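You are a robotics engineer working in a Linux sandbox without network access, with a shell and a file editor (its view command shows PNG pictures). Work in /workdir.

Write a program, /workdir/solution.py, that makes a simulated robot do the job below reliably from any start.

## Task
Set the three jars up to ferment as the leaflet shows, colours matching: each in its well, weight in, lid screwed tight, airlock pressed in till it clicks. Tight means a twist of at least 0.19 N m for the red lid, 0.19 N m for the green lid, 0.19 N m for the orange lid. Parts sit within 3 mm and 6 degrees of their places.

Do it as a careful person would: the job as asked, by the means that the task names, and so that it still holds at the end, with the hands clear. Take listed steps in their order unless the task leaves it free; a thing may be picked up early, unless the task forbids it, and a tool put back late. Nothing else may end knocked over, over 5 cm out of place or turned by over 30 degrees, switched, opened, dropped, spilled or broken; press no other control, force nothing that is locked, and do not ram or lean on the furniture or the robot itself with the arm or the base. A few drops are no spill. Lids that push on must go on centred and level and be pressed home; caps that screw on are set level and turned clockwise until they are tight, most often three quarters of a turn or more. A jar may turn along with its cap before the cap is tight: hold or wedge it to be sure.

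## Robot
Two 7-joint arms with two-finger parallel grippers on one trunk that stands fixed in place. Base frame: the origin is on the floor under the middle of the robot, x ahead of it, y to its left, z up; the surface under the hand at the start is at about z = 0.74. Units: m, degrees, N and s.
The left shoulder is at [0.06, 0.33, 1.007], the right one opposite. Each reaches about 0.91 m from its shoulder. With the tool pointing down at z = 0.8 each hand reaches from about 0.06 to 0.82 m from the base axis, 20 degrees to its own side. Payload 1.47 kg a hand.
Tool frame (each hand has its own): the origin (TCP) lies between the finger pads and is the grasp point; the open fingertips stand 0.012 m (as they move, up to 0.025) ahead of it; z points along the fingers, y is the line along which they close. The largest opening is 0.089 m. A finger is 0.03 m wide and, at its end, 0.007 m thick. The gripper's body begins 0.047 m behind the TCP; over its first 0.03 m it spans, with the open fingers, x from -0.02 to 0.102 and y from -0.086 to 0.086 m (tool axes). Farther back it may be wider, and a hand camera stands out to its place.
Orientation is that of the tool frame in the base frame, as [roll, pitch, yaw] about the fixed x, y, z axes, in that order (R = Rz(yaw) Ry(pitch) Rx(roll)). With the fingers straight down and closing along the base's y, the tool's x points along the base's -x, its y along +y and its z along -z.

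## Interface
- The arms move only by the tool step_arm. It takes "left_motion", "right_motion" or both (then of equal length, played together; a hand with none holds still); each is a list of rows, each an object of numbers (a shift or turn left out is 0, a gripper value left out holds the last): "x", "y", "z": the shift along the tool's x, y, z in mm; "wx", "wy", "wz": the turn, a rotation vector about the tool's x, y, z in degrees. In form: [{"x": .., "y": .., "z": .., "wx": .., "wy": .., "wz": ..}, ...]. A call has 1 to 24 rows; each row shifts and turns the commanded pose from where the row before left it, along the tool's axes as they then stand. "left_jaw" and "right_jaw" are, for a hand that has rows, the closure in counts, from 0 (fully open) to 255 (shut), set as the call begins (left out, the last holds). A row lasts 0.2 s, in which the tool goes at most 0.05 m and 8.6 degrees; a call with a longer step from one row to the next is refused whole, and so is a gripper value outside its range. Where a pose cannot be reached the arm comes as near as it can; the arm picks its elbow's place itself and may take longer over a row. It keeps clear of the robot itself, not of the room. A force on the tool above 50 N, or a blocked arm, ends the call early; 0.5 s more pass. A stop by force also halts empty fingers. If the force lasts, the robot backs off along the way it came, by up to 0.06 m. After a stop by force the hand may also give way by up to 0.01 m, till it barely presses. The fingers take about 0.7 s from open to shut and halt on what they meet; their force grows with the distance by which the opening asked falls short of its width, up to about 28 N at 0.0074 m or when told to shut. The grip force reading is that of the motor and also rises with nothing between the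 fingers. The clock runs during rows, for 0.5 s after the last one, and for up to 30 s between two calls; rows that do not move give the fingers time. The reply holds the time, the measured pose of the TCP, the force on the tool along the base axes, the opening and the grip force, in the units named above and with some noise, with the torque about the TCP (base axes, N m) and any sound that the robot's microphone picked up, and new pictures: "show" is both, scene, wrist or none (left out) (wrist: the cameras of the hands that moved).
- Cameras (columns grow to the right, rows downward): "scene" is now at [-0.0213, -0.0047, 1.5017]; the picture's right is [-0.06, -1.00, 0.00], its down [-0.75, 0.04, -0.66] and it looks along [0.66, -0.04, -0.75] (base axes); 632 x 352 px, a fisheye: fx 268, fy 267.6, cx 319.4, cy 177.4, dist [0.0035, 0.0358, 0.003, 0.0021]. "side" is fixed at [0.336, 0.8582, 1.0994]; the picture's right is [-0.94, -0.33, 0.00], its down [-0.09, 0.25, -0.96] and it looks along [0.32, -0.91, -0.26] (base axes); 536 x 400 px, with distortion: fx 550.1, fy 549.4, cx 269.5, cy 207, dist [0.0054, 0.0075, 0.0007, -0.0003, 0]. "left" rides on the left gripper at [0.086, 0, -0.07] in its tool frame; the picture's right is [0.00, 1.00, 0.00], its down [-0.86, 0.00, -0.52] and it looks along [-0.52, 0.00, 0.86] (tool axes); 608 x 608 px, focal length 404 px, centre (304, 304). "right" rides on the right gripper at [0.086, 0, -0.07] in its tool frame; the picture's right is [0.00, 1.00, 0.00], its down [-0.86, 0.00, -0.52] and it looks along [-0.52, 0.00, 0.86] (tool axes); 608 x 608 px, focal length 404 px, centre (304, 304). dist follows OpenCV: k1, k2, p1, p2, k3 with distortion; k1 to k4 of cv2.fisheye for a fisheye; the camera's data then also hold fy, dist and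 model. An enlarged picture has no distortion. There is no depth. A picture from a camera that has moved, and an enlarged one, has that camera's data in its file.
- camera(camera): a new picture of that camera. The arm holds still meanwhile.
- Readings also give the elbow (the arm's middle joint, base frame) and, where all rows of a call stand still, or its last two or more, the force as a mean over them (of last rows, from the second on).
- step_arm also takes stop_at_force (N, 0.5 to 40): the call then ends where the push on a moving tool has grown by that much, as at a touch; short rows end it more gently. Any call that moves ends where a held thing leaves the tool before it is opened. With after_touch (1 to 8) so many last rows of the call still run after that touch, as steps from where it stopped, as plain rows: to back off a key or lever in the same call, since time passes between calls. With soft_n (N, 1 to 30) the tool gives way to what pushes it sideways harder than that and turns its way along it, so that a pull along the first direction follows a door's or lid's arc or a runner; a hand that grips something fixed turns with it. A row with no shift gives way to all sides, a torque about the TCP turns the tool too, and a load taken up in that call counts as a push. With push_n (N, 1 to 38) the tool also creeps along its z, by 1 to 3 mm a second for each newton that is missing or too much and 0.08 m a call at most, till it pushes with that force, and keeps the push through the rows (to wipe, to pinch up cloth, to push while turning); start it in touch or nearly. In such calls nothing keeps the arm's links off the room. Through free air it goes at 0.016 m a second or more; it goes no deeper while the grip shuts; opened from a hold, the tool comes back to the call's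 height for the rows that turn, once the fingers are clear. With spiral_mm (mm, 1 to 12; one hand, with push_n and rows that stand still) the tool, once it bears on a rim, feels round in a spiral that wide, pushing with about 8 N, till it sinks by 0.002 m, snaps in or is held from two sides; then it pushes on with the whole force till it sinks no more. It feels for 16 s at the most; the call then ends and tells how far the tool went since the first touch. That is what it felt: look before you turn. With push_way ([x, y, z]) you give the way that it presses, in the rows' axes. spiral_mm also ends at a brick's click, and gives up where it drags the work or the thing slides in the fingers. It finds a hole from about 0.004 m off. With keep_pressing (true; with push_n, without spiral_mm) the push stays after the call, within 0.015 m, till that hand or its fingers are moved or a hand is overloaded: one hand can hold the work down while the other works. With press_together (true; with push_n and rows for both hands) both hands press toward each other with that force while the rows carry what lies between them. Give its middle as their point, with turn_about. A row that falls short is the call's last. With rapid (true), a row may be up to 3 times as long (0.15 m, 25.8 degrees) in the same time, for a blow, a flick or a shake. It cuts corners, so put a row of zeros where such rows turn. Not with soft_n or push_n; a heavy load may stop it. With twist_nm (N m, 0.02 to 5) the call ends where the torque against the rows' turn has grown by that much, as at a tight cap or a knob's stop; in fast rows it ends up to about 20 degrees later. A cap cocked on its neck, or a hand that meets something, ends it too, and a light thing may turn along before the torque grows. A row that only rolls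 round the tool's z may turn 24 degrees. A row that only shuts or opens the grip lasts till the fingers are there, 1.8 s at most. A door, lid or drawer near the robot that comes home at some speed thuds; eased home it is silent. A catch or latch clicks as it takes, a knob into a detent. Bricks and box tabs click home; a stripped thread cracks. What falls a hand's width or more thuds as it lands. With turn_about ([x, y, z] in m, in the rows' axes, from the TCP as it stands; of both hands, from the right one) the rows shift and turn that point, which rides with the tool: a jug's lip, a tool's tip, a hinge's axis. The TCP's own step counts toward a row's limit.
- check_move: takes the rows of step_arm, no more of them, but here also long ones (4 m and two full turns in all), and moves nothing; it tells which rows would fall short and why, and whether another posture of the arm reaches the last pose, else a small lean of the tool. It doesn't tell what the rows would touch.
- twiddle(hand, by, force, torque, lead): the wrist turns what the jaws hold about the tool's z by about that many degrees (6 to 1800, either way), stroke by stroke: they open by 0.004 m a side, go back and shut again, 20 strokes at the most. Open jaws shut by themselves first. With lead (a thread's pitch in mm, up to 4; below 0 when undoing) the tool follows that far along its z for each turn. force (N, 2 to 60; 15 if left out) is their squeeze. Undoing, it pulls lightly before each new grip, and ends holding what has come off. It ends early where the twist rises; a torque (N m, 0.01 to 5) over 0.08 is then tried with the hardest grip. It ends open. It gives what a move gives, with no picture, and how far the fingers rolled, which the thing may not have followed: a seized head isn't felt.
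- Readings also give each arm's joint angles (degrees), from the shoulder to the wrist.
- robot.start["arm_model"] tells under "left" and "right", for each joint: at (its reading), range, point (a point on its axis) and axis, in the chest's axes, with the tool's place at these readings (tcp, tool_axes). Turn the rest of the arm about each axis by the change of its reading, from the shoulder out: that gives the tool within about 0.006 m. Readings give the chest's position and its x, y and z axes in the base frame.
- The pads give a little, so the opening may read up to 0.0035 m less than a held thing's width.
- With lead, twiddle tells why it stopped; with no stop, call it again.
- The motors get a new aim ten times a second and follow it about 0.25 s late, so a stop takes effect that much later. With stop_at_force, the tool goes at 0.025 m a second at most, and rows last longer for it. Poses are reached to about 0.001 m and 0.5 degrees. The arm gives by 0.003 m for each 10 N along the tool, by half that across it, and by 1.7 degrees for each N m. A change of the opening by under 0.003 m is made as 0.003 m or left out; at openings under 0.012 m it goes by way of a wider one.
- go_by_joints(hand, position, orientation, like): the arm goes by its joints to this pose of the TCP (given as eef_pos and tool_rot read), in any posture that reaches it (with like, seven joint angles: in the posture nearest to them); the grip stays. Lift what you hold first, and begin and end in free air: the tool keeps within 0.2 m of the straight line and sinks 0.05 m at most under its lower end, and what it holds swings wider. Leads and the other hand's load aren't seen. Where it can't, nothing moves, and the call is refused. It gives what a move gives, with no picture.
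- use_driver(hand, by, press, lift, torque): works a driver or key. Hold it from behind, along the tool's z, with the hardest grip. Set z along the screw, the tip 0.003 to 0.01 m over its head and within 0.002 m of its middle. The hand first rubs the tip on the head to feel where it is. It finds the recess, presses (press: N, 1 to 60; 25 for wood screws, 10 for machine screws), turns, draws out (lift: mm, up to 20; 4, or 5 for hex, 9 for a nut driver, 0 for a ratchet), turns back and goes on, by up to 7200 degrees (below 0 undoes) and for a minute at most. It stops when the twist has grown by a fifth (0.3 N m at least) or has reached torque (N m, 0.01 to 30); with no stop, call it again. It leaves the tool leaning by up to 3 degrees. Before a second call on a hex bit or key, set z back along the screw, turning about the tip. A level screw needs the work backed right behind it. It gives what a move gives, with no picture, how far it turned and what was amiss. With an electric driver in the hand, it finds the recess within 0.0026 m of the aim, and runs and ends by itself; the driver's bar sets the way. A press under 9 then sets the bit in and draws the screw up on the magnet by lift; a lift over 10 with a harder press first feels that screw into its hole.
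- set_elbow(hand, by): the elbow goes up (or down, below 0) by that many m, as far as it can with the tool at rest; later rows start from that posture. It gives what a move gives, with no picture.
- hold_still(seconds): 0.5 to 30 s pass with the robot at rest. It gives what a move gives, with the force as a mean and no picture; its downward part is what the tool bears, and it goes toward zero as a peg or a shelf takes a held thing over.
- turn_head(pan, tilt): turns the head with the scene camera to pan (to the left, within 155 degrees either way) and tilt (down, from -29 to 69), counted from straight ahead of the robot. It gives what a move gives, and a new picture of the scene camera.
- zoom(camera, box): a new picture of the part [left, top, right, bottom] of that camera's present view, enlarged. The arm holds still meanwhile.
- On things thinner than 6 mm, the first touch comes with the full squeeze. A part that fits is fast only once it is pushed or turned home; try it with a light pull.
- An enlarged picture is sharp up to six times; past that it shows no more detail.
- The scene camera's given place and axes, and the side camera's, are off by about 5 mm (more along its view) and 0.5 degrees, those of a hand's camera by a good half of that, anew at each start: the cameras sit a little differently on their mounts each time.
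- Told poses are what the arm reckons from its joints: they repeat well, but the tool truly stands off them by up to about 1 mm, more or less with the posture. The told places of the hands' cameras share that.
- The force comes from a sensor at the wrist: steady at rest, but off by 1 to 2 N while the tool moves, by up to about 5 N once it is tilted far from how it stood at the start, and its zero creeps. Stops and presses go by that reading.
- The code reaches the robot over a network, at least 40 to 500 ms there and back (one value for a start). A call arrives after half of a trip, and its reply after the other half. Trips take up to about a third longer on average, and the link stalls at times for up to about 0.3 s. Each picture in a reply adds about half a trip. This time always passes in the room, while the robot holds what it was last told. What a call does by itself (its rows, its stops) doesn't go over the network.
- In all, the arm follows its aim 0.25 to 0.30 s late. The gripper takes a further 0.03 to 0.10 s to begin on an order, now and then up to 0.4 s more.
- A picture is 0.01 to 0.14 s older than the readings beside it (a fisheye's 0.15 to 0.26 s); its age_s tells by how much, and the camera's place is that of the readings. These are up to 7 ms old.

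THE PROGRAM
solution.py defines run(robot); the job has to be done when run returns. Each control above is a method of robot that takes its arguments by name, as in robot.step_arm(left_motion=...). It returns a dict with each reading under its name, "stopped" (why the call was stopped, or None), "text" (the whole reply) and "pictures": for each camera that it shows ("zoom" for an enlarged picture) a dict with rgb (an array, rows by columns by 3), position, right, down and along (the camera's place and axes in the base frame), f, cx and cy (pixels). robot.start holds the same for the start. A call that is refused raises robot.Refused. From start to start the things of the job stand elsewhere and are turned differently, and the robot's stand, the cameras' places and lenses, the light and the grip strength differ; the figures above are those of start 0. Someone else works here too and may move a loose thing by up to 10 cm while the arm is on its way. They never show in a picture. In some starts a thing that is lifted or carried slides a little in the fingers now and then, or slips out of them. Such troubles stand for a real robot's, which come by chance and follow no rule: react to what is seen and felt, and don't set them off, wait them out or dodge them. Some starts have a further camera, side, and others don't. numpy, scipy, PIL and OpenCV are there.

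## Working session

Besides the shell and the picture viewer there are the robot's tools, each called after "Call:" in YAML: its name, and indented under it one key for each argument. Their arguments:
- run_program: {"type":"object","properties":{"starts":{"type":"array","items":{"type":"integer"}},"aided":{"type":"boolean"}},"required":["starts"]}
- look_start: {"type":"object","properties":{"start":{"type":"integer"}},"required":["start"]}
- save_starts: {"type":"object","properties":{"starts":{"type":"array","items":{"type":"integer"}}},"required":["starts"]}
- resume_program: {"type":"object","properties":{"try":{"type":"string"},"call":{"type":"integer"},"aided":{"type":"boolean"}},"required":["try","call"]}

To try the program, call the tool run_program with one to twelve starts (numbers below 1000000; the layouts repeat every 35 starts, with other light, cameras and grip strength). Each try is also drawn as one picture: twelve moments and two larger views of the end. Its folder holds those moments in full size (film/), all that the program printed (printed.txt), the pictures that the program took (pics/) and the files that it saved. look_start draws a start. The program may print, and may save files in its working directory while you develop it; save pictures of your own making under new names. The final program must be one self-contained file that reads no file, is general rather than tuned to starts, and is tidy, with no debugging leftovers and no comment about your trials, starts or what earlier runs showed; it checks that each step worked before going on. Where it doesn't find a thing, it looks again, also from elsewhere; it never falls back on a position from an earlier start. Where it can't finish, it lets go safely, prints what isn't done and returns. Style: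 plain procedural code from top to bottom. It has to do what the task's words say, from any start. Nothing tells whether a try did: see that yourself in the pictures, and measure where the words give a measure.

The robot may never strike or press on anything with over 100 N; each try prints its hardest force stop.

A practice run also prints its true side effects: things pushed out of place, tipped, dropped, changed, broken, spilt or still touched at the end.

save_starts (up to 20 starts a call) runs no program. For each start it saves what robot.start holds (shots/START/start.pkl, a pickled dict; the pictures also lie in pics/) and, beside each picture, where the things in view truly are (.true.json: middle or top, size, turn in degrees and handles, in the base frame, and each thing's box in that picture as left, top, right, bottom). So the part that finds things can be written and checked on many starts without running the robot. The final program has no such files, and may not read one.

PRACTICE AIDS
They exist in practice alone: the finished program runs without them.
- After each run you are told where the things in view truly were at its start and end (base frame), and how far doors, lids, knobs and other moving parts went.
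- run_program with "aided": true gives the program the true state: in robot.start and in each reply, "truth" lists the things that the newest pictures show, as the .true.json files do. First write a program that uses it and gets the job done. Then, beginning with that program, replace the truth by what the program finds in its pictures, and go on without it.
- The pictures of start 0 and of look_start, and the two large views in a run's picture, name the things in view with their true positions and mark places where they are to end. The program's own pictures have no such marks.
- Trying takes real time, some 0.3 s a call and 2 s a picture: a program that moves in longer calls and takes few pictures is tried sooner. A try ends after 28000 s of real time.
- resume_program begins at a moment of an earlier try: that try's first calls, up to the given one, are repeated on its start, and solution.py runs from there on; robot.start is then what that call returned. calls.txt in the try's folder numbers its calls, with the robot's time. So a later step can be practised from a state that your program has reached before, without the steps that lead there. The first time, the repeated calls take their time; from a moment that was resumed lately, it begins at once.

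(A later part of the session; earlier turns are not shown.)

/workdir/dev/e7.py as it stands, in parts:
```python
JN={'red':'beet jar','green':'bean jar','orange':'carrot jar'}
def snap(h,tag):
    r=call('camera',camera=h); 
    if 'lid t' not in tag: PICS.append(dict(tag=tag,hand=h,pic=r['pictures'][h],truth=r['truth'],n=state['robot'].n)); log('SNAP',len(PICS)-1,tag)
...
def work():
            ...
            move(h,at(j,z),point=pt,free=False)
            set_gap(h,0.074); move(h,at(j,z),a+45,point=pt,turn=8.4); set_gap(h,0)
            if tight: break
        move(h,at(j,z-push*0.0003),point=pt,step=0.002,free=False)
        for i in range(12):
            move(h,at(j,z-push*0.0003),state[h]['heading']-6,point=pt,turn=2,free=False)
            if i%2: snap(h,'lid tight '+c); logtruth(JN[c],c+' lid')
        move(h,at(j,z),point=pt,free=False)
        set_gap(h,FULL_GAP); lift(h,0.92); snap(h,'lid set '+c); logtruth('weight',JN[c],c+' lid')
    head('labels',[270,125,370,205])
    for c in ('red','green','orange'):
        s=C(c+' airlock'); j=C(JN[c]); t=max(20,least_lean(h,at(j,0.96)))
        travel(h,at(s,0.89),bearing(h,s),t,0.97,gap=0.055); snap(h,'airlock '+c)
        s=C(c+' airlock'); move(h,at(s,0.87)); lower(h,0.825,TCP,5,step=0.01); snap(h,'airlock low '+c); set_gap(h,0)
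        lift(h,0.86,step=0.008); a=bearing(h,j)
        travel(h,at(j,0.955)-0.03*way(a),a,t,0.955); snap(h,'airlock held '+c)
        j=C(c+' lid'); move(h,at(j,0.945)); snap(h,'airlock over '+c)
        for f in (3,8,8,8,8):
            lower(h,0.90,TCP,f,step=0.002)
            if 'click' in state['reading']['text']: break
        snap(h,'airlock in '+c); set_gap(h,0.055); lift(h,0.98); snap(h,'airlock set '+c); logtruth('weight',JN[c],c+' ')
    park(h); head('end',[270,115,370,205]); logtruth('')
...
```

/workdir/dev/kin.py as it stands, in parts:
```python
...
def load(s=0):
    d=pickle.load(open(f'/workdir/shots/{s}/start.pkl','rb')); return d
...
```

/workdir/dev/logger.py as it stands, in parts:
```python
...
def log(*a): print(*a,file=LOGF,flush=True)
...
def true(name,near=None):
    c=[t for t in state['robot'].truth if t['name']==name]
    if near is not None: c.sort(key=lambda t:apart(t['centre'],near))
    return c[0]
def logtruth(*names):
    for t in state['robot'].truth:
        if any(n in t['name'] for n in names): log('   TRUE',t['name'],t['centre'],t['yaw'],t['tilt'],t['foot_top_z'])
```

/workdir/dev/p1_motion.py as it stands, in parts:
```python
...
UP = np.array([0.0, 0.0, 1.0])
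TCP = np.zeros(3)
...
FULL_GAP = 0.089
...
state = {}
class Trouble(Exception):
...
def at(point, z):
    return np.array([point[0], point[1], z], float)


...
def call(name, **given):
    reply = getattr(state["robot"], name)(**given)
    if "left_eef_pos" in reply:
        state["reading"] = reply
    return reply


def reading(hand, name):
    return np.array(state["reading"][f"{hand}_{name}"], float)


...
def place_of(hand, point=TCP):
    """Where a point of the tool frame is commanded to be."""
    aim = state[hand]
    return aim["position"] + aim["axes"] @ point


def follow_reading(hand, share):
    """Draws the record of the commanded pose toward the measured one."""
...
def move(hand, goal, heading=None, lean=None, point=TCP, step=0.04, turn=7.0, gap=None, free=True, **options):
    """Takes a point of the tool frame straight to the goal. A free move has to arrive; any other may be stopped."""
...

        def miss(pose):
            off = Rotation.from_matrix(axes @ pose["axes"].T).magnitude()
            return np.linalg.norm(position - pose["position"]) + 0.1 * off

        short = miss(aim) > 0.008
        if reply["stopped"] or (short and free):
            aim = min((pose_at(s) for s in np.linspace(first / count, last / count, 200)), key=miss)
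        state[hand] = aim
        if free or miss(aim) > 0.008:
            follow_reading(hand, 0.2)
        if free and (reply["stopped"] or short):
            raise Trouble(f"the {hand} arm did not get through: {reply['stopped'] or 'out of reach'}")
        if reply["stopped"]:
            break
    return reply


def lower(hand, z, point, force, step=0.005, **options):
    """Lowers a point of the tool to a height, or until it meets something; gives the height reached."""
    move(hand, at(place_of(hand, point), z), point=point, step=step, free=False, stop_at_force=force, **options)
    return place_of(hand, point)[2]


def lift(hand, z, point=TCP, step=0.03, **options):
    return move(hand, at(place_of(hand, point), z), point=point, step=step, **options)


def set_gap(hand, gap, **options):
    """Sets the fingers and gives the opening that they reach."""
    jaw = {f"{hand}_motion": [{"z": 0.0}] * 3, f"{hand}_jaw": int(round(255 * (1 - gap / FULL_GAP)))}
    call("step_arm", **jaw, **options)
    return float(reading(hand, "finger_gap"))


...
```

```bash
cd /workdir; tail -14 runs/010_start0/log.txt | cut -c1-260; echo; grep -n "lid on orange" runs/010_start6/log.txt; awk '/lid on orange/{f=1} f' runs/010_start6/log.txt | grep -v "glass weight" | head -90 | sed -e 's/ q .*[0-9]$//' | cut -c1-200
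```

```text
SNAP 18 jar set green
   TRUE jar board [0.707, -0.058, 0.754] -89.0 0 [0.74, 0.768]
   TRUE beet jar [0.832, 0.262, 0.794] -63.0 0 [0.74, 0.848]
   TRUE bean jar [0.706, -0.058, 0.802] -108.0 0 [0.748, 0.856]
   TRUE carrot jar [0.709, -0.162, 0.802] -139.0 0 [0.748, 0.856]
57 118.3 l 0.7059 -0.0586 0.9188 | 180.0 -17.1 -31.0 F 0.4 0.3 0.1 T -0.06 0.06 -0.01 g 0.0889 q 20 51 20 55 -19 58 7
58 121.7 l 0.8326 0.2612 0.9212 | 179.9 -20.2 -5.3 F 0.1 -0.1 0.1 T 0.0 0.0 0.01 g 0.0889 q -1 54 13 49 -12 56 4
59 122.8 l 0.8336 0.2614 0.898 | 179.9 -20.4 -4.8 F 0.0 -0.5 1.5 T 0.06 0.04 0.01 g 0.0889 q -1 55 12 52 -12 52 5
SNAP 19 jar red
61 125.1 l 0.8315 0.2625 0.8922 | 179.9 -20.1 -4.8 F 0.1 0.0 0.0 T -0.01 0.0 0.01 g 0.0889 q -1 55 12 54 -12 51 5
62 128.4 l 0.8308 0.2633 0.8295 | 179.9 -20.1 -4.8 F 0.2 -0.1 0.5 T 0.0 0.04 0.01 g 0.0889 q -1 58 11 58 -13 44 6
SNAP 20 jar low red
64 130.7 l 0.8308 0.263 0.8304 | 179.8 -20.1 -4.9 F -0.3 -0.7 0.3 T -0.05 -0.05 -0.01 g 0.0625 q -1 58 11 58 -13 44 5
65 133.1 l 0.8307 0.2627 0.9504 | 179.9 -20.1 -4.9 F 0.0 0.0 0.6 T -0.01 0.02 0.0 g 0.0 q 0 54 12 46 -11 60 4 heard: thud stopped in row 4 (left hand): the held thing left the tool; the commanded pose is now the measured one

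163:SNAP 42 lid on orange
SNAP 42 lid on orange
   TRUE carrot jar [0.734, -0.152, 0.802] -119.0 0 [0.748, 0.856]
   TRUE orange lid [0.734, -0.152, 0.859] -86.0 0 [0.849, 0.869]
137 198.7 r 0.7341 -0.1517 0.8725 | -179.6 0.0 60.0 F -2.1 -0.7 2.7 T 0.12 0.2 0.02 g 0.0601
138 200.5 r 0.7343 -0.1515 0.8721 | -179.8 0.1 30.1 F -1.6 -0.3 4.5 T 0.22 0.1 0.04 g 0.0601
139 202.5 r 0.7344 -0.1515 0.8717 | -179.8 -0.1 -0.2 F -1.8 0.6 4.1 T 0.13 0.03 0.04 g 0.0601
140 204.3 r 0.7349 -0.152 0.8715 | -179.8 -0.3 -30.2 F 1.0 0.5 4.2 T 0.02 0.01 0.04 g 0.0601
   TRUE carrot jar [0.735, -0.152, 0.802] -125.0 0 [0.748, 0.856]
   TRUE orange lid [0.735, -0.152, 0.858] -176.0 0 [0.848, 0.868]
142 205.3 r 0.7347 -0.1521 0.8715 | -179.7 -0.3 -30.2 F 2.2 0.6 2.5 T 0.04 -0.05 0.01 g 0.0601
143 206.8 r 0.7341 -0.1521 0.8708 | -179.9 0.1 -30.2 F -0.1 -0.4 0.2 T 0.05 -0.01 0.0 g 0.0739
144 209.6 r 0.7346 -0.1519 0.8704 | -179.9 -0.1 60.0 F 0.6 -0.4 0.0 T 0.06 0.08 0.0 g 0.0739
145 211.0 r 0.7345 -0.1524 0.8713 | -180.0 -0.1 59.9 F 0.0 -0.4 0.3 T 0.06 0.0 0.0 g 0.0601
146 212.1 r 0.7346 -0.1524 0.8713 | -180.0 -0.2 59.9 F -1.3 -0.7 4.6 T 0.02 0.08 0.02 g 0.0601
147 213.9 r 0.7342 -0.152 0.871 | 179.9 -0.2 29.8 F -0.9 -0.9 5.2 T -0.01 0.1 0.04 g 0.0601
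148 215.7 r 0.7341 -0.1516 0.8707 | -179.9 -0.2 0.0 F -1.5 -1.0 5.7 T 0.07 0.14 0.04 g 0.0601
149 217.6 r 0.7343 -0.151 0.8705 | -179.9 -0.2 -30.2 F -1.6 -0.5 5.9 T 0.16 0.02 0.04 g 0.0601
   TRUE carrot jar [0.736, -0.152, 0.802] -125.0 0 [0.748, 0.856]
   TRUE orange lid [0.736, -0.152, 0.857] 94.0 0 [0.847, 0.867]
151 218.5 r 0.7343 -0.151 0.8705 | -180.0 -0.2 -30.2 F -1.0 0.1 2.5 T 0.24 -0.08 0.02 g 0.0601
152 220.0 r 0.7345 -0.1521 0.8692 | -180.0 -0.2 -30.2 F 0.3 -0.4 0.4 T 0.06 0.06 0.0 g 0.0739
153 222.8 r 0.7342 -0.1523 0.8693 | 180.0 0.0 59.9 F -0.3 -0.6 0.2 T 0.09 -0.04 0.0 g 0.0739
154 224.5 r 0.7344 -0.1526 0.8692 | 180.0 -0.1 59.8 F 0.7 -0.3 0.6 T 0.04 0.04 0.0 g 0.0601
155 225.5 r 0.7345 -0.1526 0.8691 | -179.9 -0.1 59.8 F -0.4 -1.1 4.6 T 0.06 0.21 0.0 g 0.0601
156 227.4 r 0.7342 -0.1519 0.8688 | -179.9 0.0 29.9 F -0.7 -2.3 3.9 T 0.09 0.15 0.03 g 0.0601
157 229.3 r 0.7341 -0.1514 0.8685 | -179.9 -0.1 0.0 F -0.4 -0.6 4.4 T 0.05 0.09 0.04 g 0.0601
158 231.2 r 0.7342 -0.1509 0.8682 | -180.0 -0.1 -30.0 F 0.6 -0.1 4.1 T -0.02 0.16 0.04 g 0.0601
   TRUE carrot jar [0.736, -0.152, 0.802] -125.0 0 [0.748, 0.856]
   TRUE orange lid [0.735, -0.152, 0.856] 4.0 0 [0.846, 0.866]
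160 232.3 r 0.7341 -0.1511 0.8683 | -179.9 -0.1 -30.2 F 0.9 0.8 0.6 T 0.07 0.05 0.03 g 0.0601
161 233.8 r 0.7342 -0.1521 0.8679 | -179.9 -0.1 -30.2 F 0.6 -0.5 0.6 T 0.07 0.09 0.01 g 0.0739
162 236.6 r 0.7338 -0.1514 0.8673 | -179.9 0.0 59.8 F 0.6 -0.4 -0.2 T 0.06 0.1 0.0 g 0.0739
163 238.3 r 0.7344 -0.1523 0.868 | -179.9 -0.1 59.7 F 1.1 -0.5 0.3 T 0.06 0.1 0.0 g 0.0601
164 239.1 r 0.7344 -0.1522 0.868 | -179.9 -0.1 59.7 F 1.0 -0.6 0.3 T 0.07 0.08 -0.01 g 0.0601
165 241.8 r 0.7341 -0.1521 0.8676 | -179.9 0.1 29.8 F -0.5 -0.4 2.9 T 0.2 0.03 0.01 g 0.0601
166 243.6 r 0.7341 -0.1519 0.8675 | -179.8 0.0 -0.2 F 0.0 1.8 2.6 T 0.07 -0.01 0.04 g 0.0601
167 245.4 r 0.7341 -0.1517 0.8672 | -179.8 0.0 -30.2 F 0.9 1.5 3.1 T 0.22 0.05 0.05 g 0.0601
   TRUE carrot jar [0.735, -0.152, 0.802] -127.0 0 [0.748, 0.856]
   TRUE orange lid [0.735, -0.153, 0.855] -86.0 0 [0.845, 0.865]
169 246.4 r 0.7339 -0.1522 0.8673 | -179.7 0.1 -30.3 F 0.9 1.8 0.3 T 0.26 -0.08 0.05 g 0.0601
170 247.8 r 0.7342 -0.1527 0.8687 | 179.9 -0.2 -30.3 F 0.3 -0.5 0.1 T 0.07 0.04 0.0 g 0.0739
171 250.8 r 0.7343 -0.1529 0.8684 | 179.9 0.0 59.9 F 0.0 -0.7 0.3 T 0.09 0.0 0.0 g 0.0739
172 252.5 r 0.7342 -0.1526 0.8688 | 179.8 0.0 59.9 F 0.2 -0.8 0.5 T 0.12 0.03 0.0 g 0.0601
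173 253.5 r 0.7343 -0.1526 0.8688 | 179.8 0.0 59.9 F -1.1 -1.3 4.3 T 0.11 0.11 0.02 g 0.0601
174 255.3 r 0.7339 -0.1522 0.8685 | 179.7 0.0 29.7 F -1.2 -1.5 4.1 T 0.09 0.08 0.04 g 0.0601
175 257.2 r 0.7338 -0.1518 0.8682 | 179.8 -0.1 -0.1 F -1.7 -0.1 5.5 T 0.03 0.12 0.05 g 0.0601
176 258.8 r 0.7341 -0.1512 0.8679 | 179.8 -0.2 -18.3 F 0.2 -0.5 1.0 T 0.05 0.08 -0.05 g 0.0601 q 7 56 15 50 -13 75 38 stopped in row 5 (right hand): the torque grew by the amount asked; the commanded 
   TRUE carrot jar [0.735, -0.152, 0.802] -125.0 0 [0.748, 0.856]
   TRUE orange lid [0.735, -0.152, 0.854] -164.0 0 [0.844, 0.864]
178 259.8 r 0.7337 -0.1515 0.8684 | 179.7 -0.1 -18.2 F -0.1 -0.4 -3.9 T 0.05 0.0 0.0 g 0.0601
179 261.6 r 0.7339 -0.1513 0.8689 | 179.8 -0.2 -18.2 F 0.1 -0.5 0.5 T 0.06 0.02 0.0 g 0.0739
180 264.3 r 0.7343 -0.1519 0.8712 | 179.6 0.1 60.2 F -0.3 -0.7 0.4 T 0.09 -0.04 0.0 g 0.0739
181 265.9 r 0.7342 -0.1518 0.8708 | 179.6 0.2 60.2 F 0.4 -0.1 0.7 T 0.03 0.04 0.0 g 0.0604
182 267.4 r 0.7343 -0.1518 0.8708 | 179.5 0.1 60.2 F -2.4 -1.3 8.0 T 0.05 0.19 0.01 g 0.0604
183 269.0 r 0.7346 -0.1508 0.8707 | 179.7 -0.2 54.1 F -1.1 -0.3 7.1 T 0.04 -0.03 -0.01 g 0.0604
184 270.2 r 0.7345 -0.1508 0.8706 | 179.7 -0.3 48.6 F -1.1 -0.3 7.2 T -0.05 -0.05 0.26 g 0.0604
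   TRUE carrot jar [0.735, -0.151, 0.802] -131.0 0 [0.748, 0.856]
   TRUE orange lid [0.735, -0.151, 0.854] -176.0 0 [0.844, 0.864]
186 271.6 r 0.7345 -0.1507 0.8706 | 179.7 -0.3 42.4 F -1.0 -0.6 6.8 T 0.0 -0.05 0.25 g 0.0604
187 272.9 r 0.7344 -0.1507 0.8706 | 179.7 -0.3 36.7 F -0.8 -0.2 6.9 T 0.01 0.03 0.24 g 0.0604
   TRUE carrot jar [0.735, -0.151, 0.802] -138.0 0 [0.748, 0.856]
   TRUE orange lid [0.735, -0.151, 0.854] 172.0 0 [0.844, 0.864]
189 274.2 r 0.7343 -0.1503 0.8706 | 179.8 -0.3 30.5 F -2.1 -0.1 7.2 T 0.03 0.02 0.33 g 0.0604
190 275.5 r 0.7346 -0.1506 0.8706 | 179.8 -0.5 24.3 F -2.5 -0.1 7.1 T 0.06 0.01 0.15 g 0.0604
   TRUE carrot jar [0.735, -0.151, 0.802] -146.0 0 [0.748, 0.856]
   TRUE orange lid [0.735, -0.151, 0.854] 160.0 0 [0.844, 0.864]
192 276.8 r 0.7342 -0.1504 0.8705 | 179.8 -0.5 18.8 F -1.2 0.1 6.8 T -0.01 -0.06 0.28 g 0.0604
193 278.1 r 0.7343 -0.1505 0.8705 | 179.9 -0.6 12.4 F -0.8 0.2 7.5 T -0.01 -0.01 0.25 g 0.0604
   TRUE carrot jar [0.735, -0.151, 0.802] -156.0 0 [0.748, 0.856]
   TRUE orange lid [0.735, -0.151, 0.854] 148.0 0 [0.844, 0.864]
195 279.4 r 0.7344 -0.1503 0.8706 | -179.9 -0.3 6.8 F -2.4 0.5 7.8 T -0.05 0.08 0.3 g 0.0604
196 280.8 r 0.7347 -0.1506 0.8706 | -180.0 -0.4 0.4 F -1.0 -0.4 7.3 T 0.0 -0.03 0.18 g 0.0604
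   TRUE carrot jar [0.736, -0.151, 0.802] -167.0 0 [0.748, 0.856]
   TRUE orange lid [0.736, -0.151, 0.854] 136.0 0 [0.844, 0.864]
198 282.1 r 0.7345 -0.1505 0.8706 | 180.0 -0.4 -5.5 F -0.5 0.9 6.5 T -0.04 -0.1 0.25 g 0.0604
199 283.4 r 0.7348 -0.1509 0.8706 | -179.9 -0.4 -11.4 F -0.8 -0.4 7.4 T 0.02 -0.05 0.2 g 0.0604
   TRUE carrot jar [0.736, -0.151, 0.802] -179.0 0 [0.748, 0.856]
   TRUE orange lid [0.736, -0.151, 0.854] 125.0 0 [0.844, 0.864]
201 284.3 r 0.7348 -0.1509 0.8706 | -179.8 -0.2 -11.7 F 0.5 0.1 3.8 T 0.12 -0.07 0.08 g 0.0604
202 286.0 r 0.7344 -0.1521 0.8676 | 179.7 -0.2 -12.1 F 0.4 -0.7 0.7 T 0.1 0.06 0.0 g 0.0888
203 287.0 r 0.7337 -0.1518 0.9188 | 179.7 -0.2 -12.1 F 0.2 -0.4 0.3 T 0.05 0.03 0.0 g 0.0888
SNAP 43 lid set orange
   TRUE carrot jar [0.736, -0.151, 0.802] -179.0 0 [0.748, 0.856]
   TRUE orange lid [0.736, -0.151, 0.854] 124.0 0 [0.844, 0.864]
205 289.2 r 0.5987 -0.3719 0.9055 | -179.9 -7.0 -4.3 F 0.2 -0.4 0.3 T 0.06 0.05 0.0 g 0.0888
206 290.4 r 0.5987 -0.3716 0.8154 | 180.0 -6.9 -4.4 F 0.2 -0.5 0.6 T 0.07 0.04 0.01 g 0.0888
SNAP 44 lid green
208 291.4 r 0.5995 -0.3718 0.7966 | 180.0 -6.9 -4.4 F 0.2 -0.5 0.6 T 0.07 0.04 0.0 g 0.0888
209 293.4 r 0.5988 -0.3724 0.7654 | 180.0 -6.9 -4.4 F 0.3 -0.7 0.8 T 0.09 0.07 0.02 g 0.0888
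SNAP 45 lid low green
```

View /workdir/runs/010_start0/film.png

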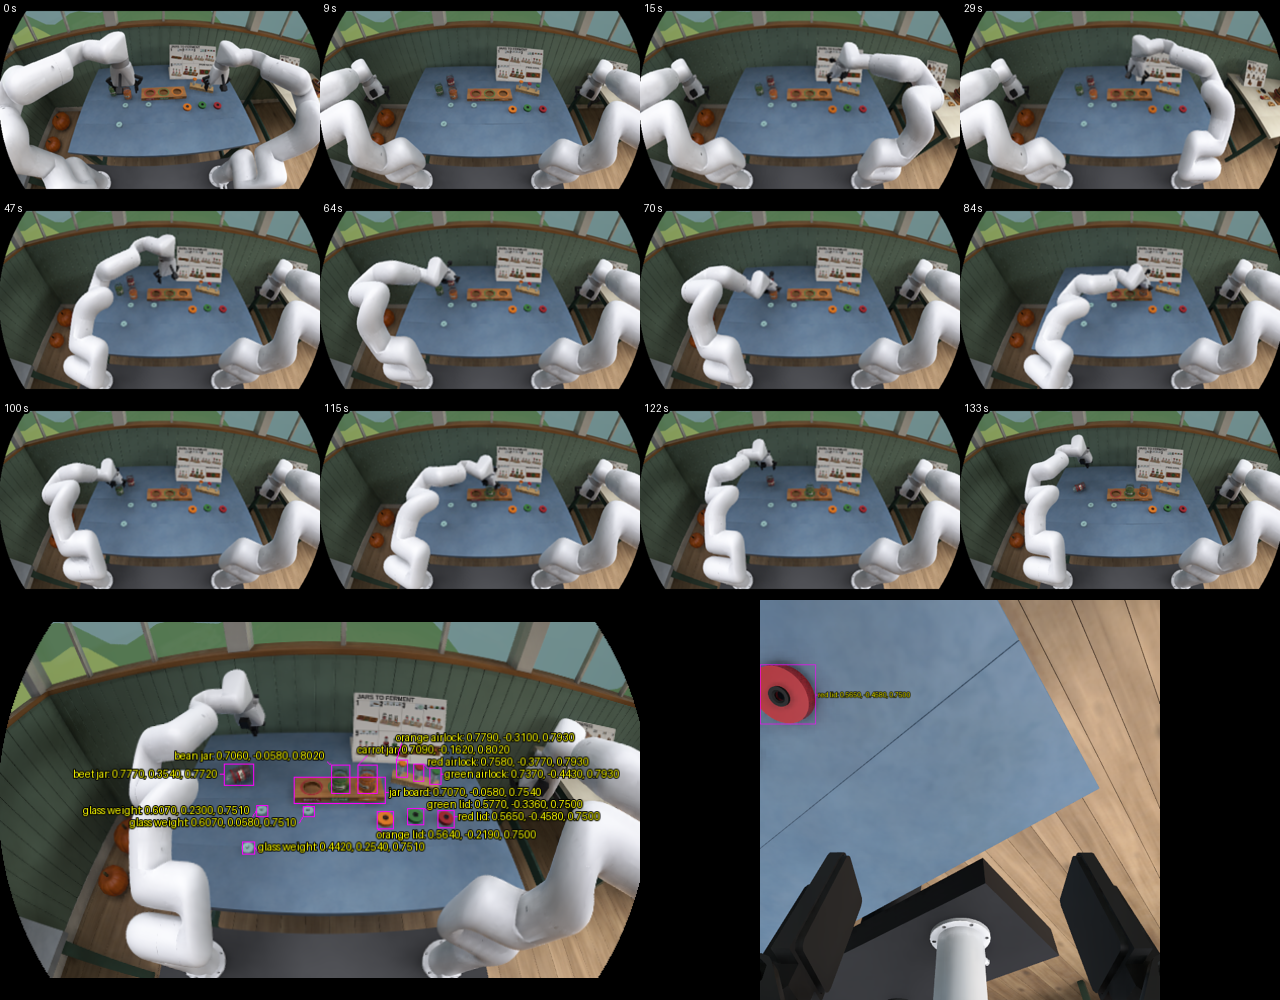

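```bash
cd /workdir; cat > dev/short.py <<'E'
import sys,re
f,a=sys.argv[1],sys.argv[2]; n=int(sys.argv[3]) if len(sys.argv)>3 else 60; skip=sys.argv[4] if len(sys.argv)>4 else 'XXXX'
L=open(f'/workdir/runs/{f}/log.txt').read().split('\n'); i=next(k for k,l in enumerate(L) if a in l)
for l in L[i:i+n]:
    if re.search(skip,l): continue
    l=re.sub(r' q( -?\d+){7}','',l); l=re.sub(r'^(\d+) [\d.]+ ',r'\1 ',l); l=l.replace('0.','.').replace('   TRUE','  T').replace(' (right hand)','').replace(' (left hand)','')
    print(l[:170])
E
python3 dev/short.py 010_start6 "lid on green" 200 "weight" | tail -42; echo; python3 dev/short.py 010_start13 "lid on orange" 48 weight
```

```text
252 r .7191 -.0456 .8693 | 179.9 -6.9 -21.6 F -.4 -.6 .2 T .09 -.04 .01 g .0739
253 r .7208 -.0491 .8691 | 18.0 -7.0 68.1 F -.1 .0 .4 T -.02 .0 .0 g .0739
254 r .7213 -.0496 .8695 | 18.0 -7.0 68.1 F .8 -.7 .5 T .09 .06 .0 g .0601
255 r .7214 -.0497 .8694 | 18.0 -7.1 68.1 F .0 -1.3 5.1 T .09 .16 .02 g .0601
256 r .7197 -.0485 .869 | -179.9 -7.4 38.5 F -1.9 -1.9 6.7 T .01 -.03 .04 g .0601
257 r .7193 -.0464 .8687 | -179.8 -7.3 8.3 F -2.1 -.9 6.1 T -.04 -.15 .05 g .0601
258 r .7191 -.045 .8686 | -179.8 -7.3 -11.8 F 1.2 -.4 .8 T .08 -.05 -.06 g .0601 stopped in row 6: the torque grew by the amount asked; the commanded pose is now the meas
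  T bean jar [.724, -.046, .802] -131.0 0 [.748, .856]
  T green lid [.724, -.046, .854] -85.0 0 [.844, .864]
260 r .7188 -.0449 .87 | -179.9 -7.2 -11.7 F -.6 -.8 -4.0 T .12 -.07 .01 g .0601
261 r .7189 -.0448 .8709 | -179.8 -7.3 -11.7 F -.1 -.4 .4 T .05 .0 .01 g .0739
262 r .721 -.0485 .8721 | 179.7 -7.5 68.2 F -.6 -.6 .6 T .07 -.08 -.01 g .0739
263 r .7206 -.0489 .8737 | 179.5 -7.7 68.1 F 1.6 -.6 2.5 T .07 -.08 -.02 g .0604
264 r .7212 -.0488 .8735 | 179.7 -7.3 68.0 F -.2 -1.8 9.4 T .14 .09 .02 g .0604
265 r .7214 -.0485 .8729 | 179.6 -7.9 62.6 F -5.4 -3.2 19.3 T .14 .04 .18 g .0604
266 r .7217 -.0476 .8668 | 179.9 -7.4 56.3 F -2.1 -.6 2.7 T .11 .08 .15 g .0601
  T bean jar [.723, -.046, .802] -132.0 0 [.748, .856]
  T green lid [.723, -.046, .854] -91.0 0 [.844, .864]
268 r .7216 -.0472 .8661 | 18.0 -7.3 5.3 F -3.0 -.1 2.0 T .17 .03 .29 g .0601
269 r .7213 -.0471 .866 | -18.0 -7.2 44.6 F -.8 -1.6 19.5 T .2 .12 .37 g .0601
  T bean jar [.723, -.046, .802] -133.0 0 [.748, .856]
  T green lid [.723, -.046, .854] -102.0 0 [.844, .864]
271 r .7213 -.047 .866 | -18.0 -7.3 38.5 F -.3 -.4 19.0 T .06 .01 .37 g .0601
272 r .7211 -.0469 .8662 | -179.9 -7.3 32.6 F -.7 -.3 19.9 T .07 .03 .42 g .0601
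  T bean jar [.723, -.046, .802] -141.0 0 [.748, .856]
  T green lid [.723, -.046, .854] -114.0 0 [.844, .864]
274 r .7209 -.0468 .8662 | -179.9 -7.4 26.5 F .0 -.6 19.2 T .15 .06 .42 g .0601
275 r .7207 -.0464 .8661 | -18.0 -7.4 2.5 F -.5 -.5 19.2 T .1 .04 .39 g .0601
  T bean jar [.723, -.046, .802] -153.0 0 [.748, .856]
  T green lid [.723, -.046, .854] -126.0 0 [.844, .864]
277 r .7207 -.0461 .866 | -179.9 -7.5 14.7 F -.8 -1.6 19.1 T .06 .05 .42 g .0601
278 r .7209 -.046 .8659 | -179.9 -7.6 8.5 F -1.0 -1.3 19.2 T .06 .01 .4 g .0601
  T bean jar [.724, -.046, .802] -164.0 0 [.748, .856]
  T green lid [.724, -.046, .854] -137.0 0 [.844, .864]
280 r .7204 -.0456 .8659 | -179.8 -7.6 2.4 F -1.5 -1.3 19.3 T .09 .04 .44 g .0601
281 r .721 -.0455 .8658 | -179.8 -7.4 -3.7 F -.7 -1.8 18.5 T .17 .0 .4 g .0601
  T bean jar [.723, -.046, .802] -176.0 0 [.748, .856]
  T green lid [.723, -.046, .854] -149.0 0 [.844, .864]
283 r .7209 -.0455 .8658 | -179.8 -7.4 -4.0 F 1.5 -.4 14.1 T .18 -.1 .24 g .0601
284 r .7209 -.0455 .8659 | -179.8 -7.4 -4.0 F .3 -.6 .7 T .09 .06 .01 g .0888
285 r .7182 -.048 .9036 | 179.6 -6.4 -4.4 F -.2 -.9 .0 T .13 -.03 .03 g .0888


SNAP 37 lid on orange
  T carrot jar [.704, -.149, .802] -109.0 0 [.748, .856]
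  T orange lid [.704, -.151, .866] -68.0 0 [.856, .876]
121 r .7048 -.1491 .88 | -179.8 -.4 6.8 F -3.5 -1.6 11.8 T .02 .44 .08 g .06
122 r .7043 -.1491 .8784 | -179.7 -.1 48.6 F .3 .1 .4 T -.06 .07 .01 g .06 stopped in row 3: the torque grew by the amount asked; the commanded pose is now the measured o
  T carrot jar [.703, -.147, .802] -114.0 0 [.748, .856]
  T orange lid [.704, -.151, .865] -78.0 3 [.854, .877]
124 r .7045 -.1487 .8783 | -179.6 -.1 48.7 F -.7 -.7 5.1 T -.01 .24 .04 g .06
125 r .7044 -.1487 .8784 | -179.7 -.1 48.7 F .2 .0 -.5 T -.01 .04 .0 g .0741
126 r .7042 -.1484 .8744 | -179.8 -.1 6.8 F .2 .3 -.1 T -.06 .03 .0 g .0741
127 r .7037 -.1482 .875 | -179.5 -.3 6.8 F -.9 1.5 1.9 T .05 .06 .02 g .06
128 r .7037 -.1482 .875 | -179.6 -.4 6.8 F -2.1 1.7 7.2 T .0 .15 .01 g .06
129 r .7034 -.1473 .8745 | -179.9 -.3 54.7 F -2.4 2.0 7.4 T .04 .11 .03 g .06
130 r .7043 -.1475 .8746 | -179.6 -.2 48.7 F -2.4 2.0 7.3 T .03 .11 .03 g .06
  T carrot jar [.704, -.147, .802] -115.0 1 [.748, .857]
  T orange lid [.705, -.148, .859] -93.0 1 [.849, .87]
132 r .704 -.1478 .8745 | -179.7 -.4 42.6 F -2.2 2.3 7.2 T -.03 .16 .04 g .06
133 r .7043 -.1478 .8745 | -179.7 -.3 36.6 F -2.3 1.6 6.9 T -.07 .12 .05 g .06
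  T carrot jar [.704, -.148, .802] -116.0 1 [.748, .857]
  T orange lid [.705, -.148, .859] -105.0 1 [.848, .87]
135 r .7042 -.1478 .8744 | -179.8 -.4 3.6 F -1.9 2.0 6.6 T -.02 .13 .04 g .06
136 r .7043 -.1477 .8743 | -179.9 -.3 24.5 F -1.3 2.3 6.5 T -.02 .07 .05 g .06
  T carrot jar [.705, -.148, .802] -116.0 1 [.748, .857]
  T orange lid [.705, -.148, .859] -117.0 1 [.848, .869]
138 r .7045 -.1485 .8743 | -179.6 -.2 18.9 F -1.6 1.7 6.9 T -.02 .07 .05 g .06
139 r .7039 -.148 .8741 | -179.8 -.4 12.7 F -1.3 1.9 7.2 T -.07 .01 .03 g .06
  T carrot jar [.705, -.148, .802] -117.0 1 [.748, .857]
  T orange lid [.705, -.148, .859] -129.0 1 [.848, .869]
141 r .7046 -.1483 .874 | -179.7 -.1 6.6 F -1.2 1.9 6.7 T -.05 .06 .06 g .06
142 r .7044 -.1487 .874 | -179.6 -.2 1.0 F -.8 1.8 7.6 T -.01 .07 .04 g .06
  T carrot jar [.705, -.148, .802] -117.0 1 [.748, .857]
  T orange lid [.705, -.149, .859] -141.0 1 [.848, .87]
144 r .7041 -.1484 .8738 | -179.8 -.2 -5.6 F -1.0 1.7 7.0 T -.12 .08 .04 g .06
145 r .7046 -.1486 .8738 | -179.8 .1 -11.4 F -1.1 1.8 5.9 T -.06 .01 .03 g .06
  T carrot jar [.705, -.148, .802] -117.0 1 [.748, .857]
  T orange lid [.705, -.149, .859] -154.0 1 [.848, .869]
147 r .7043 -.1486 .8738 | -179.8 .0 -11.5 F .7 1.5 2.7 T -.01 -.09 .02 g .06
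148 r .7036 -.1489 .8724 | -179.8 .0 -11.5 F .0 .2 -.4 T -.03 .0 -.01 g .0888
149 r .7034 -.1488 .9205 | -179.7 -.1 -11.5 F -.4 .1 -.7 T -.04 -.08 .0 g .0888
SNAP 38 lid set orange
  T carrot jar [.705, -.147, .802] -117.0 0 [.748, .856]
  T orange lid [.705, -.147, .858] -154.0 0 [.848, .868]
```

```bash
cd /workdir; for r in 010_start6 010_start13 009_start0 009_start6 009_start9; do echo == $r; grep -E "SNAP.*(weight set|lid on|lid set)|TRUE (glass|bean jar|carrot jar|beet jar)" runs/$r/log.txt | awk '/SNAP/{print;n=0;next}{print}' | python3 -c "
import sys,re,numpy as np
cur=None;W=[];J={}
def out():
    if cur and J and W:
        for n,j in J.items():
            w=min(W,key=lambda w:np.hypot(*(w-j)[:2])); print(cur,n,j[:2],'weight off',((w-j)[:2]*1000).round(),w[2])
for l in sys.stdin:
    if 'SNAP' in l: out(); cur=' '.join(l.split()[2:]); W=[];J={}; continue
    v=np.array(eval(re.search(r'\[.*?\]',l).group()))
    if 'glass' in l: W.append(v)
    elif l.split()[1] not in J: J[l.split()[1]]=v
out()
"; done
```

```text
== 010_start6
weight set red beet [0.711 0.056] weight off [0. 0.] 0.829
weight set orange carrot [ 0.734 -0.152] weight off [ 0. -1.] 0.829
weight set green bean [ 0.722 -0.047] weight off [-1. -2.] 0.829
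lid on orange carrot [ 0.734 -0.152] weight off [ 0. -2.] 0.829
lid set orange carrot [ 0.736 -0.151] weight off [-2. -1.] 0.829
lid on green bean [ 0.722 -0.047] weight off [-2. -2.] 0.829
== 010_start13
weight set red beet [0.692 0.062] weight off [ 0. -1.] 0.829
weight set green bean [ 0.698 -0.044] weight off [ 1. -1.] 0.829
lid on orange carrot [ 0.704 -0.149] weight off [ -5. 104.] 0.829
lid set orange carrot [ 0.705 -0.147] weight off [ -5. 102.] 0.829
lid on green bean [ 0.698 -0.044] weight off [ 2. -1.] 0.829
== 009_start0
weight set red beet [0.704 0.047] weight off [0. 1.] 0.829
weight set green bean [ 0.708 -0.058] weight off [0. 1.] 0.829
lid on orange carrot [ 0.708 -0.164] weight off [  0. 107.] 0.829
== 009_start6
weight set red beet [0.712 0.057] weight off [1. 0.] 0.829
weight set orange carrot [ 0.733 -0.151] weight off [-1.  0.] 0.829
weight set green bean [ 0.722 -0.047] weight off [-1. -1.] 0.829
lid on orange carrot [ 0.733 -0.152] weight off [0. 0.] 0.829
== 009_start9
weight set red beet [0.727 0.054] weight off [1. 0.] 0.829
weight set green bean [ 0.725 -0.05 ] weight off [-1.  0.] 0.829
lid on orange carrot [ 0.724 -0.156] weight off [  0. 106.] 0.829
```

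```bash
cd /workdir; ls shots/0 shots/0/pics start0 start0/pics; python3 -c "
import json
d=json.load(open('shots/0/pics/000_scene.true.json'))
print(type(d)); 
L=d if isinstance(d,list) else d.get('things',d)
for t in L[:4]: print(t)
print([t['name'] for t in L])"
```

```text
shots/0:
pics
start.pkl

shots/0/pics:
000_left.json
000_left.png
000_left.true.json
000_right.json
000_right.png
000_right.true.json
000_scene.json
000_scene.png
000_scene.true.json
000_side.json
000_side.png
000_side.true.json

start0:
pics

start0/pics:
000_left.json
000_left.png
000_right.json
000_right.png
000_scene.json
000_scene.png
000_side.json
000_side.png
<class 'dict'>
{'name': 'jar board', 'centre': [0.707, -0.058, 0.754], 'size': [0.34, 0.11, 0.028], 'yaw': -89.0, 'tilt': 0, 'foot_top_z': [0.74, 0.768], 'box': [280, 149, 369, 177]}
{'name': 'beet jar', 'centre': [0.832, 0.262, 0.794], 'size': [0.063, 0.063, 0.108], 'yaw': -63.0, 'tilt': 0, 'foot_top_z': [0.74, 0.848]}
{'name': 'glass weight', 'centre': [0.442, 0.254, 0.751], 'size': [0.042, 0.042, 0.022], 'yaw': -113.0, 'tilt': 0, 'foot_top_z': [0.74, 0.762], 'box': [230, 219, 242, 231]}
{'name': 'bean jar', 'centre': [0.73, 0.337, 0.794], 'size': [0.063, 0.063, 0.108], 'yaw': -79.0, 'tilt': 0, 'foot_top_z': [0.74, 0.848], 'box': [213, 146, 233, 170]}
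['jar board', 'beet jar', 'glass weight', 'bean jar', 'glass weight', 'carrot jar', 'glass weight', 'red lid', 'red airlock', 'green lid', 'green airlock', 'orange lid', 'orange airlock', 'airlock stand']
```

View /workdir/start0/pics/000_scene.png

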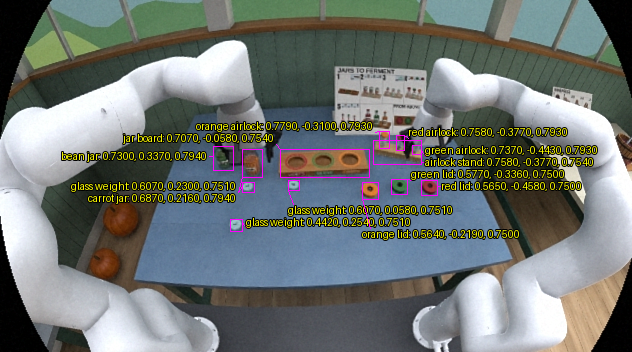

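```bash
cd /workdir; grep -h "heard" runs/010_*/log.txt | cut -c1-30,120-200; grep -A14 "lid on green" runs/010_start13/log.txt | grep -c . ; for r in 010_start6 010_start13; do grep -E "TRUE green lid|TRUE bean jar" runs/$r/log.txt | tail -26 | awk '{printf "%s %s %s | ", $2,$7,$9} END{print ""}'; done
python3 - <<'E'
s=open('/workdir/dev/p1_motion.py').read()
s=s.replace('''        state[hand] = aim
        if free or miss(aim) > 0.008:
            follow_reading(hand, 0.2)
''','''        state[hand] = aim
        if "now the measured one" in (reply["stopped"] or ""):
            follow_reading(hand, 1.0)
        elif free:
            follow_reading(hand, 0.2)
''')
open('/workdir/dev/p1_motion.py','w').write(s)
s=open('/workdir/dev/e7.py').read()
a=s.index("        push={"); b=s.index("        set_gap(h,FULL_GAP); lift(h,0.92)")
new='''        for dx,dy in ((1,0),(0,1),(-1,0),(0,-1),(1,1),(-1,1),(-1,-1),(1,-1)):
            if place_of(h,pt)[2]<0.8525: break
            move(h,at(j,0.859),point=pt); move(h,at(j+0.0012*np.array([dx,dy,0]),0.859),point=pt); lower(h,0.845,pt,3,step=0.002)
        j=place_of(h,pt); z=0.849; tight=False
        for k in range(9):
            d=0.002 if k<1 else 0.0045
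            move(h,at(j,z-d),point=pt,step=0.003,free=False); z-=0.001
            r=move(h,at(j,z-d),a-45,point=pt,turn=7,free=False,twist_nm=0.1)
            snap(h,'lid turn '+c); logtruth(JN[c],c+' lid')
            if r['stopped']: break
            move(h,at(j,z),point=pt,free=False)
            set_gap(h,0.074); move(h,at(j,z),a+45,point=pt,turn=8.4); set_gap(h,0)
        set_gap(h,0.074); move(h,at(j,z),a+20,point=pt,turn=8.4); set_gap(h,0)
        move(h,at(j,z-0.0045),point=pt,step=0.003,free=False)
        for i in range(12):
            move(h,at(j,z-0.0045),state[h]['heading']-4,point=pt,turn=2,free=False); call('hold_still',seconds=0.5)
            log('   torque',reading(h,'wrist_torque'),reading(h,'contact_force'))
            if reading(h,'wrist_torque')[2]>0.29: break
        snap(h,'lid tight '+c); logtruth(JN[c],c+' lid')
        move(h,at(j,z),state[h]['heading']+0.5,point=pt,free=False)
'''
s=s[:a]+new+s[b:]
s=s.replace("""        for f in (3,8,8,8,8):
            lower(h,0.90,TCP,f,step=0.002)
""","""        lower(h,0.92,TCP,3,step=0.002); snap(h,'airlock touch '+c); logtruth(c+' ')
        for f in range(14):
            move(h,place_of(h)-0.0015*UP,free=False)
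            if reading(h,'contact_force')[2]>45: break
""").replace("snap(h,'airlock in '+c); set_gap","snap(h,'airlock in '+c); logtruth(c+' '); set_gap")
open('/workdir/dev/e8.py','w').write(s)
E
cat dev/p1_motion.py dev/logger.py dev/e8.py > solution.py; python3 -m py_compile solution.py && echo ok
```

```text
65 133.1 l 0.8307 0.2627 0.950ud stopped in row 4 (left hand): the held thing left the tool; the commanded pose
15
bean -121.0 [0.748, | bean -121.0 [0.748, | bean -121.0 [0.748, | green -4.0 [0.849, | bean -122.0 [0.748, | green -94.0 [0.848, | bean -127.0 [0.748, | green 176.0 [0.847, | bean -128.0 [0.748, | green 86.0 [0.846, | bean -130.0 [0.748, | green -4.0 [0.845, | bean -131.0 [0.748, | green -85.0 [0.844, | bean -132.0 [0.748, | green -91.0 [0.844, | bean -133.0 [0.748, | green -102.0 [0.844, | bean -141.0 [0.748, | green -114.0 [0.844, | bean -153.0 [0.748, | green -126.0 [0.844, | bean -164.0 [0.748, | green -137.0 [0.844, | bean -176.0 [0.748, | green -149.0 [0.844, | 
bean -159.0 [0.748, | bean -157.0 [0.748, | bean -157.0 [0.748, | green -5.0 [0.856, | bean -159.0 [0.748, | green -95.0 [0.848, | bean -163.0 [0.748, | green 175.0 [0.847, | bean -165.0 [0.748, | green 84.0 [0.846, | bean -166.0 [0.748, | green -6.0 [0.845, | bean -166.0 [0.748, | green -86.0 [0.844, | bean -167.0 [0.748, | green -94.0 [0.844, | bean -168.0 [0.748, | green -102.0 [0.844, | bean -175.0 [0.748, | green -113.0 [0.844, | bean 173.0 [0.748, | green -125.0 [0.844, | bean 161.0 [0.748, | green -136.0 [0.844, | bean 149.0 [0.748, | green -148.0 [0.844, | 
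ok
```

Call:
run_program:
  starts: [0,6,16]
  aided: true

```text
start 0: the program ran to its end; ended at 719 s after 456 calls; force stops 0; side effects: none; picture: runs/011_start0/film.png
truly, at the start (base frame, m): jar board middle [0.707, -0.058, 0.754], turned -89.0 degrees; beet jar middle [0.832, 0.262, 0.794], turned -63.0 degrees; glass weight middle [0.442, 0.254, 0.751], turned -113.0 degrees; bean jar middle [0.73, 0.337, 0.794], turned -79.0 degrees; glass weight middle [0.607, 0.23, 0.751], turned -97.0 degrees; carrot jar middle [0.687, 0.216, 0.794], turned -112.0 degrees; glass weight middle [0.607, 0.058, 0.751], turned -79.0 degrees; red lid middle [0.565, -0.458, 0.75], turned -86.0 degrees; red airlock middle [0.758, -0.377, 0.793], turned -107.0 degrees; green lid middle [0.577, -0.336, 0.75], turned -72.0 degrees; green airlock middle [0.737, -0.443, 0.793], turned -107.0 degrees; orange lid middle [0.564, -0.219, 0.75], turned -87.0 degrees; orange airlock middle [0.779, -0.31, 0.793], turned -107.0 degrees; airlock stand middle [0.758, -0.377, 0.754], turned -107.0 degrees
truly, at the end (base frame, m): jar board middle [0.708, -0.056, 0.754], turned -89.0 degrees; beet jar middle [0.706, 0.049, 0.802], turned -108.0 degrees; glass weight middle [0.346, 0.242, 0.751], turned -95.0 degrees; bean jar middle [0.708, -0.056, 0.802], turned -144.0 degrees; glass weight middle [0.607, 0.23, 0.751], turned -97.0 degrees; carrot jar middle [0.711, -0.161, 0.802], turned -177.0 degrees; glass weight middle [0.706, -0.055, 0.829], turned -125.0 degrees; red lid middle [0.706, 0.049, 0.854], turned -168.0 degrees; red airlock middle [0.706, 0.05, 0.891], turned -74.0 degrees; green lid middle [0.708, -0.056, 0.854], turned -129.0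 degrees; green airlock middle [0.708, -0.056, 0.891], turned -75.0 degrees; orange lid middle [0.711, -0.161, 0.854], turned -161.0 degrees; orange airlock middle [0.711, -0.161, 0.89], turned -94.0 degrees

start 6: the program ran to its end; ended at 620 s after 468 calls; force stops 0; side effects: none; picture: runs/011_start6/film.png
truly, at the start (base frame, m): jar board middle [0.723, -0.047, 0.754], turned -84.0 degrees; beet jar middle [0.816, 0.284, 0.794], turned -49.0 degrees; glass weight middle [0.589, 0.301, 0.751], turned -93.0 degrees; bean jar middle [0.721, 0.389, 0.794], turned -86.0 degrees; glass weight middle [0.492, 0.143, 0.751], turned -96.0 degrees; carrot jar middle [0.662, 0.231, 0.794], turned -96.0 degrees; glass weight middle [0.552, 0.073, 0.751], turned -125.0 degrees; red lid middle [0.445, -0.32, 0.75], turned -122.0 degrees; red airlock middle [0.707, -0.345, 0.793], turned -86.0 degrees; green lid middle [0.601, -0.372, 0.75], turned -77.0 degrees; green airlock middle [0.712, -0.415, 0.793], turned -86.0 degrees; orange lid middle [0.505, -0.135, 0.75], turned -122.0 degrees; orange airlock middle [0.701, -0.276, 0.793], turned -86.0 degrees
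truly, at the end (base frame, m): jar board middle [0.724, -0.046, 0.754], turned -84.0 degrees; beet jar middle [0.714, 0.059, 0.802], turned -111.0 degrees; glass weight middle [0.715, 0.059, 0.829], turned -155.0 degrees; bean jar middle [0.725, -0.046, 0.802], turned -156.0 degrees; glass weight middle [0.737, -0.153, 0.829], turned -166.0 degrees; carrot jar middle [0.736, -0.15, 0.802], turned -157.0 degrees; glass weight middle [0.725, -0.046, 0.829], turned -177.0 degrees; red lid middle [0.714, 0.059, 0.854], turned -171.0 degrees; red airlock middle [0.715, 0.058, 0.891], turned -53.0 degrees; green lid middle [0.725, -0.046, 0.854], turned -129.0 degrees; green airlock middle [0.725, -0.045, 0.891], turned -54.0 degrees; orange lid middle [0.736, -0.15, 0.854], turned 154.0 degrees; orange airlock middle [0.736, -0.15, 0.89], turned -75.0 degrees

start 16: the program crashed; ended at 128 s after 81 calls; force stops 0; side effects: none; picture: runs/011_start16/film.png
truly, at the start (base frame, m): jar board middle [0.674, -0.042, 0.754], turned -88.0 degrees; beet jar middle [0.849, 0.224, 0.794], turned -111.0 degrees; glass weight middle [0.472, 0.246, 0.751], turned -58.0 degrees; bean jar middle [0.829, 0.336, 0.794], turned -79.0 degrees; glass weight middle [0.595, 0.276, 0.751], turned -109.0 degrees; carrot jar middle [0.728, 0.185, 0.794], turned -109.0 degrees; glass weight middle [0.528, 0.075, 0.751], turned -51.0 degrees; red lid middle [0.515, -0.373, 0.75], turned -80.0 degrees; red airlock middle [0.735, -0.364, 0.793], turned -75.0 degrees; green lid middle [0.514, -0.221, 0.75], turned -75.0 degrees; green airlock middle [0.752, -0.432, 0.793], turned -75.0 degrees; orange lid middle [0.618, -0.275, 0.75], turned -107.0 degrees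; orange airlock middle [0.717, -0.296, 0.793], turned -75.0 degrees
truly, at the end (base frame, m): jar board middle [0.674, -0.042, 0.754], turned -88.0 degrees; beet jar middle [0.669, 0.063, 0.802], turned -126.0 degrees; glass weight middle [0.472, 0.246, 0.751], turned -58.0 degrees; bean jar middle [0.674, -0.041, 0.802], turned -110.0 degrees; glass weight middle [0.636, 0.172, 0.764], turned -67.0 degrees; carrot jar middle [0.677, -0.147, 0.802], turned -136.0 degrees; glass weight middle [0.528, 0.075, 0.751], turned -51.0 degrees; red lid middle [0.515, -0.373, 0.75], turned -80.0 degrees; red airlock middle [0.735, -0.364, 0.793], turned -75.0 degrees; green lid middle [0.514, -0.221, 0.75], turned -75.0 degrees; green airlock middle [0.752, -0.432, 0.793], turned -75.0 degrees; orange lid middle [0.618, -0.275, 0.75], turned -107.0 degrees; orange airlock middle [0.717, -0.296, 0.793], turned -75.0 degrees
Traceback (most recent call last):
  File "solution.py", line 322, in run
    try: work()
         ~~~~^^
  File "solution.py", line 272, in work
    travel(h,at(j,0.885)-0.04*way(a),a,t,0.885,tip); snap(h,'weight held '+c)
    ~~~~~~^^^^^^^^^^^^^^^^^^^^^^^^^^^^^^^^^^^^^^^^^
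  File "solution.py", line 193, in travel
    move(hand, at(goal, max(height, goal[2])), heading, lean, point, **options)
    ~~~~^^^^^^^^^^^^^^^^^^^^^^^^^^^^^^^^^^^^^^^^^^^^^^^^^^^^^^^^^^^^^^^^^^^^^^^
  File "solution.py", line 155, in move
    raise Trouble(f"the {hand} arm did not get through: {reply['stopped'] or 'out of reach'}")
<run_path>.Trouble: the left arm did not get through: stopped in row 6 (left hand): the held thing left the tool; the commanded pose is now the measured one
```

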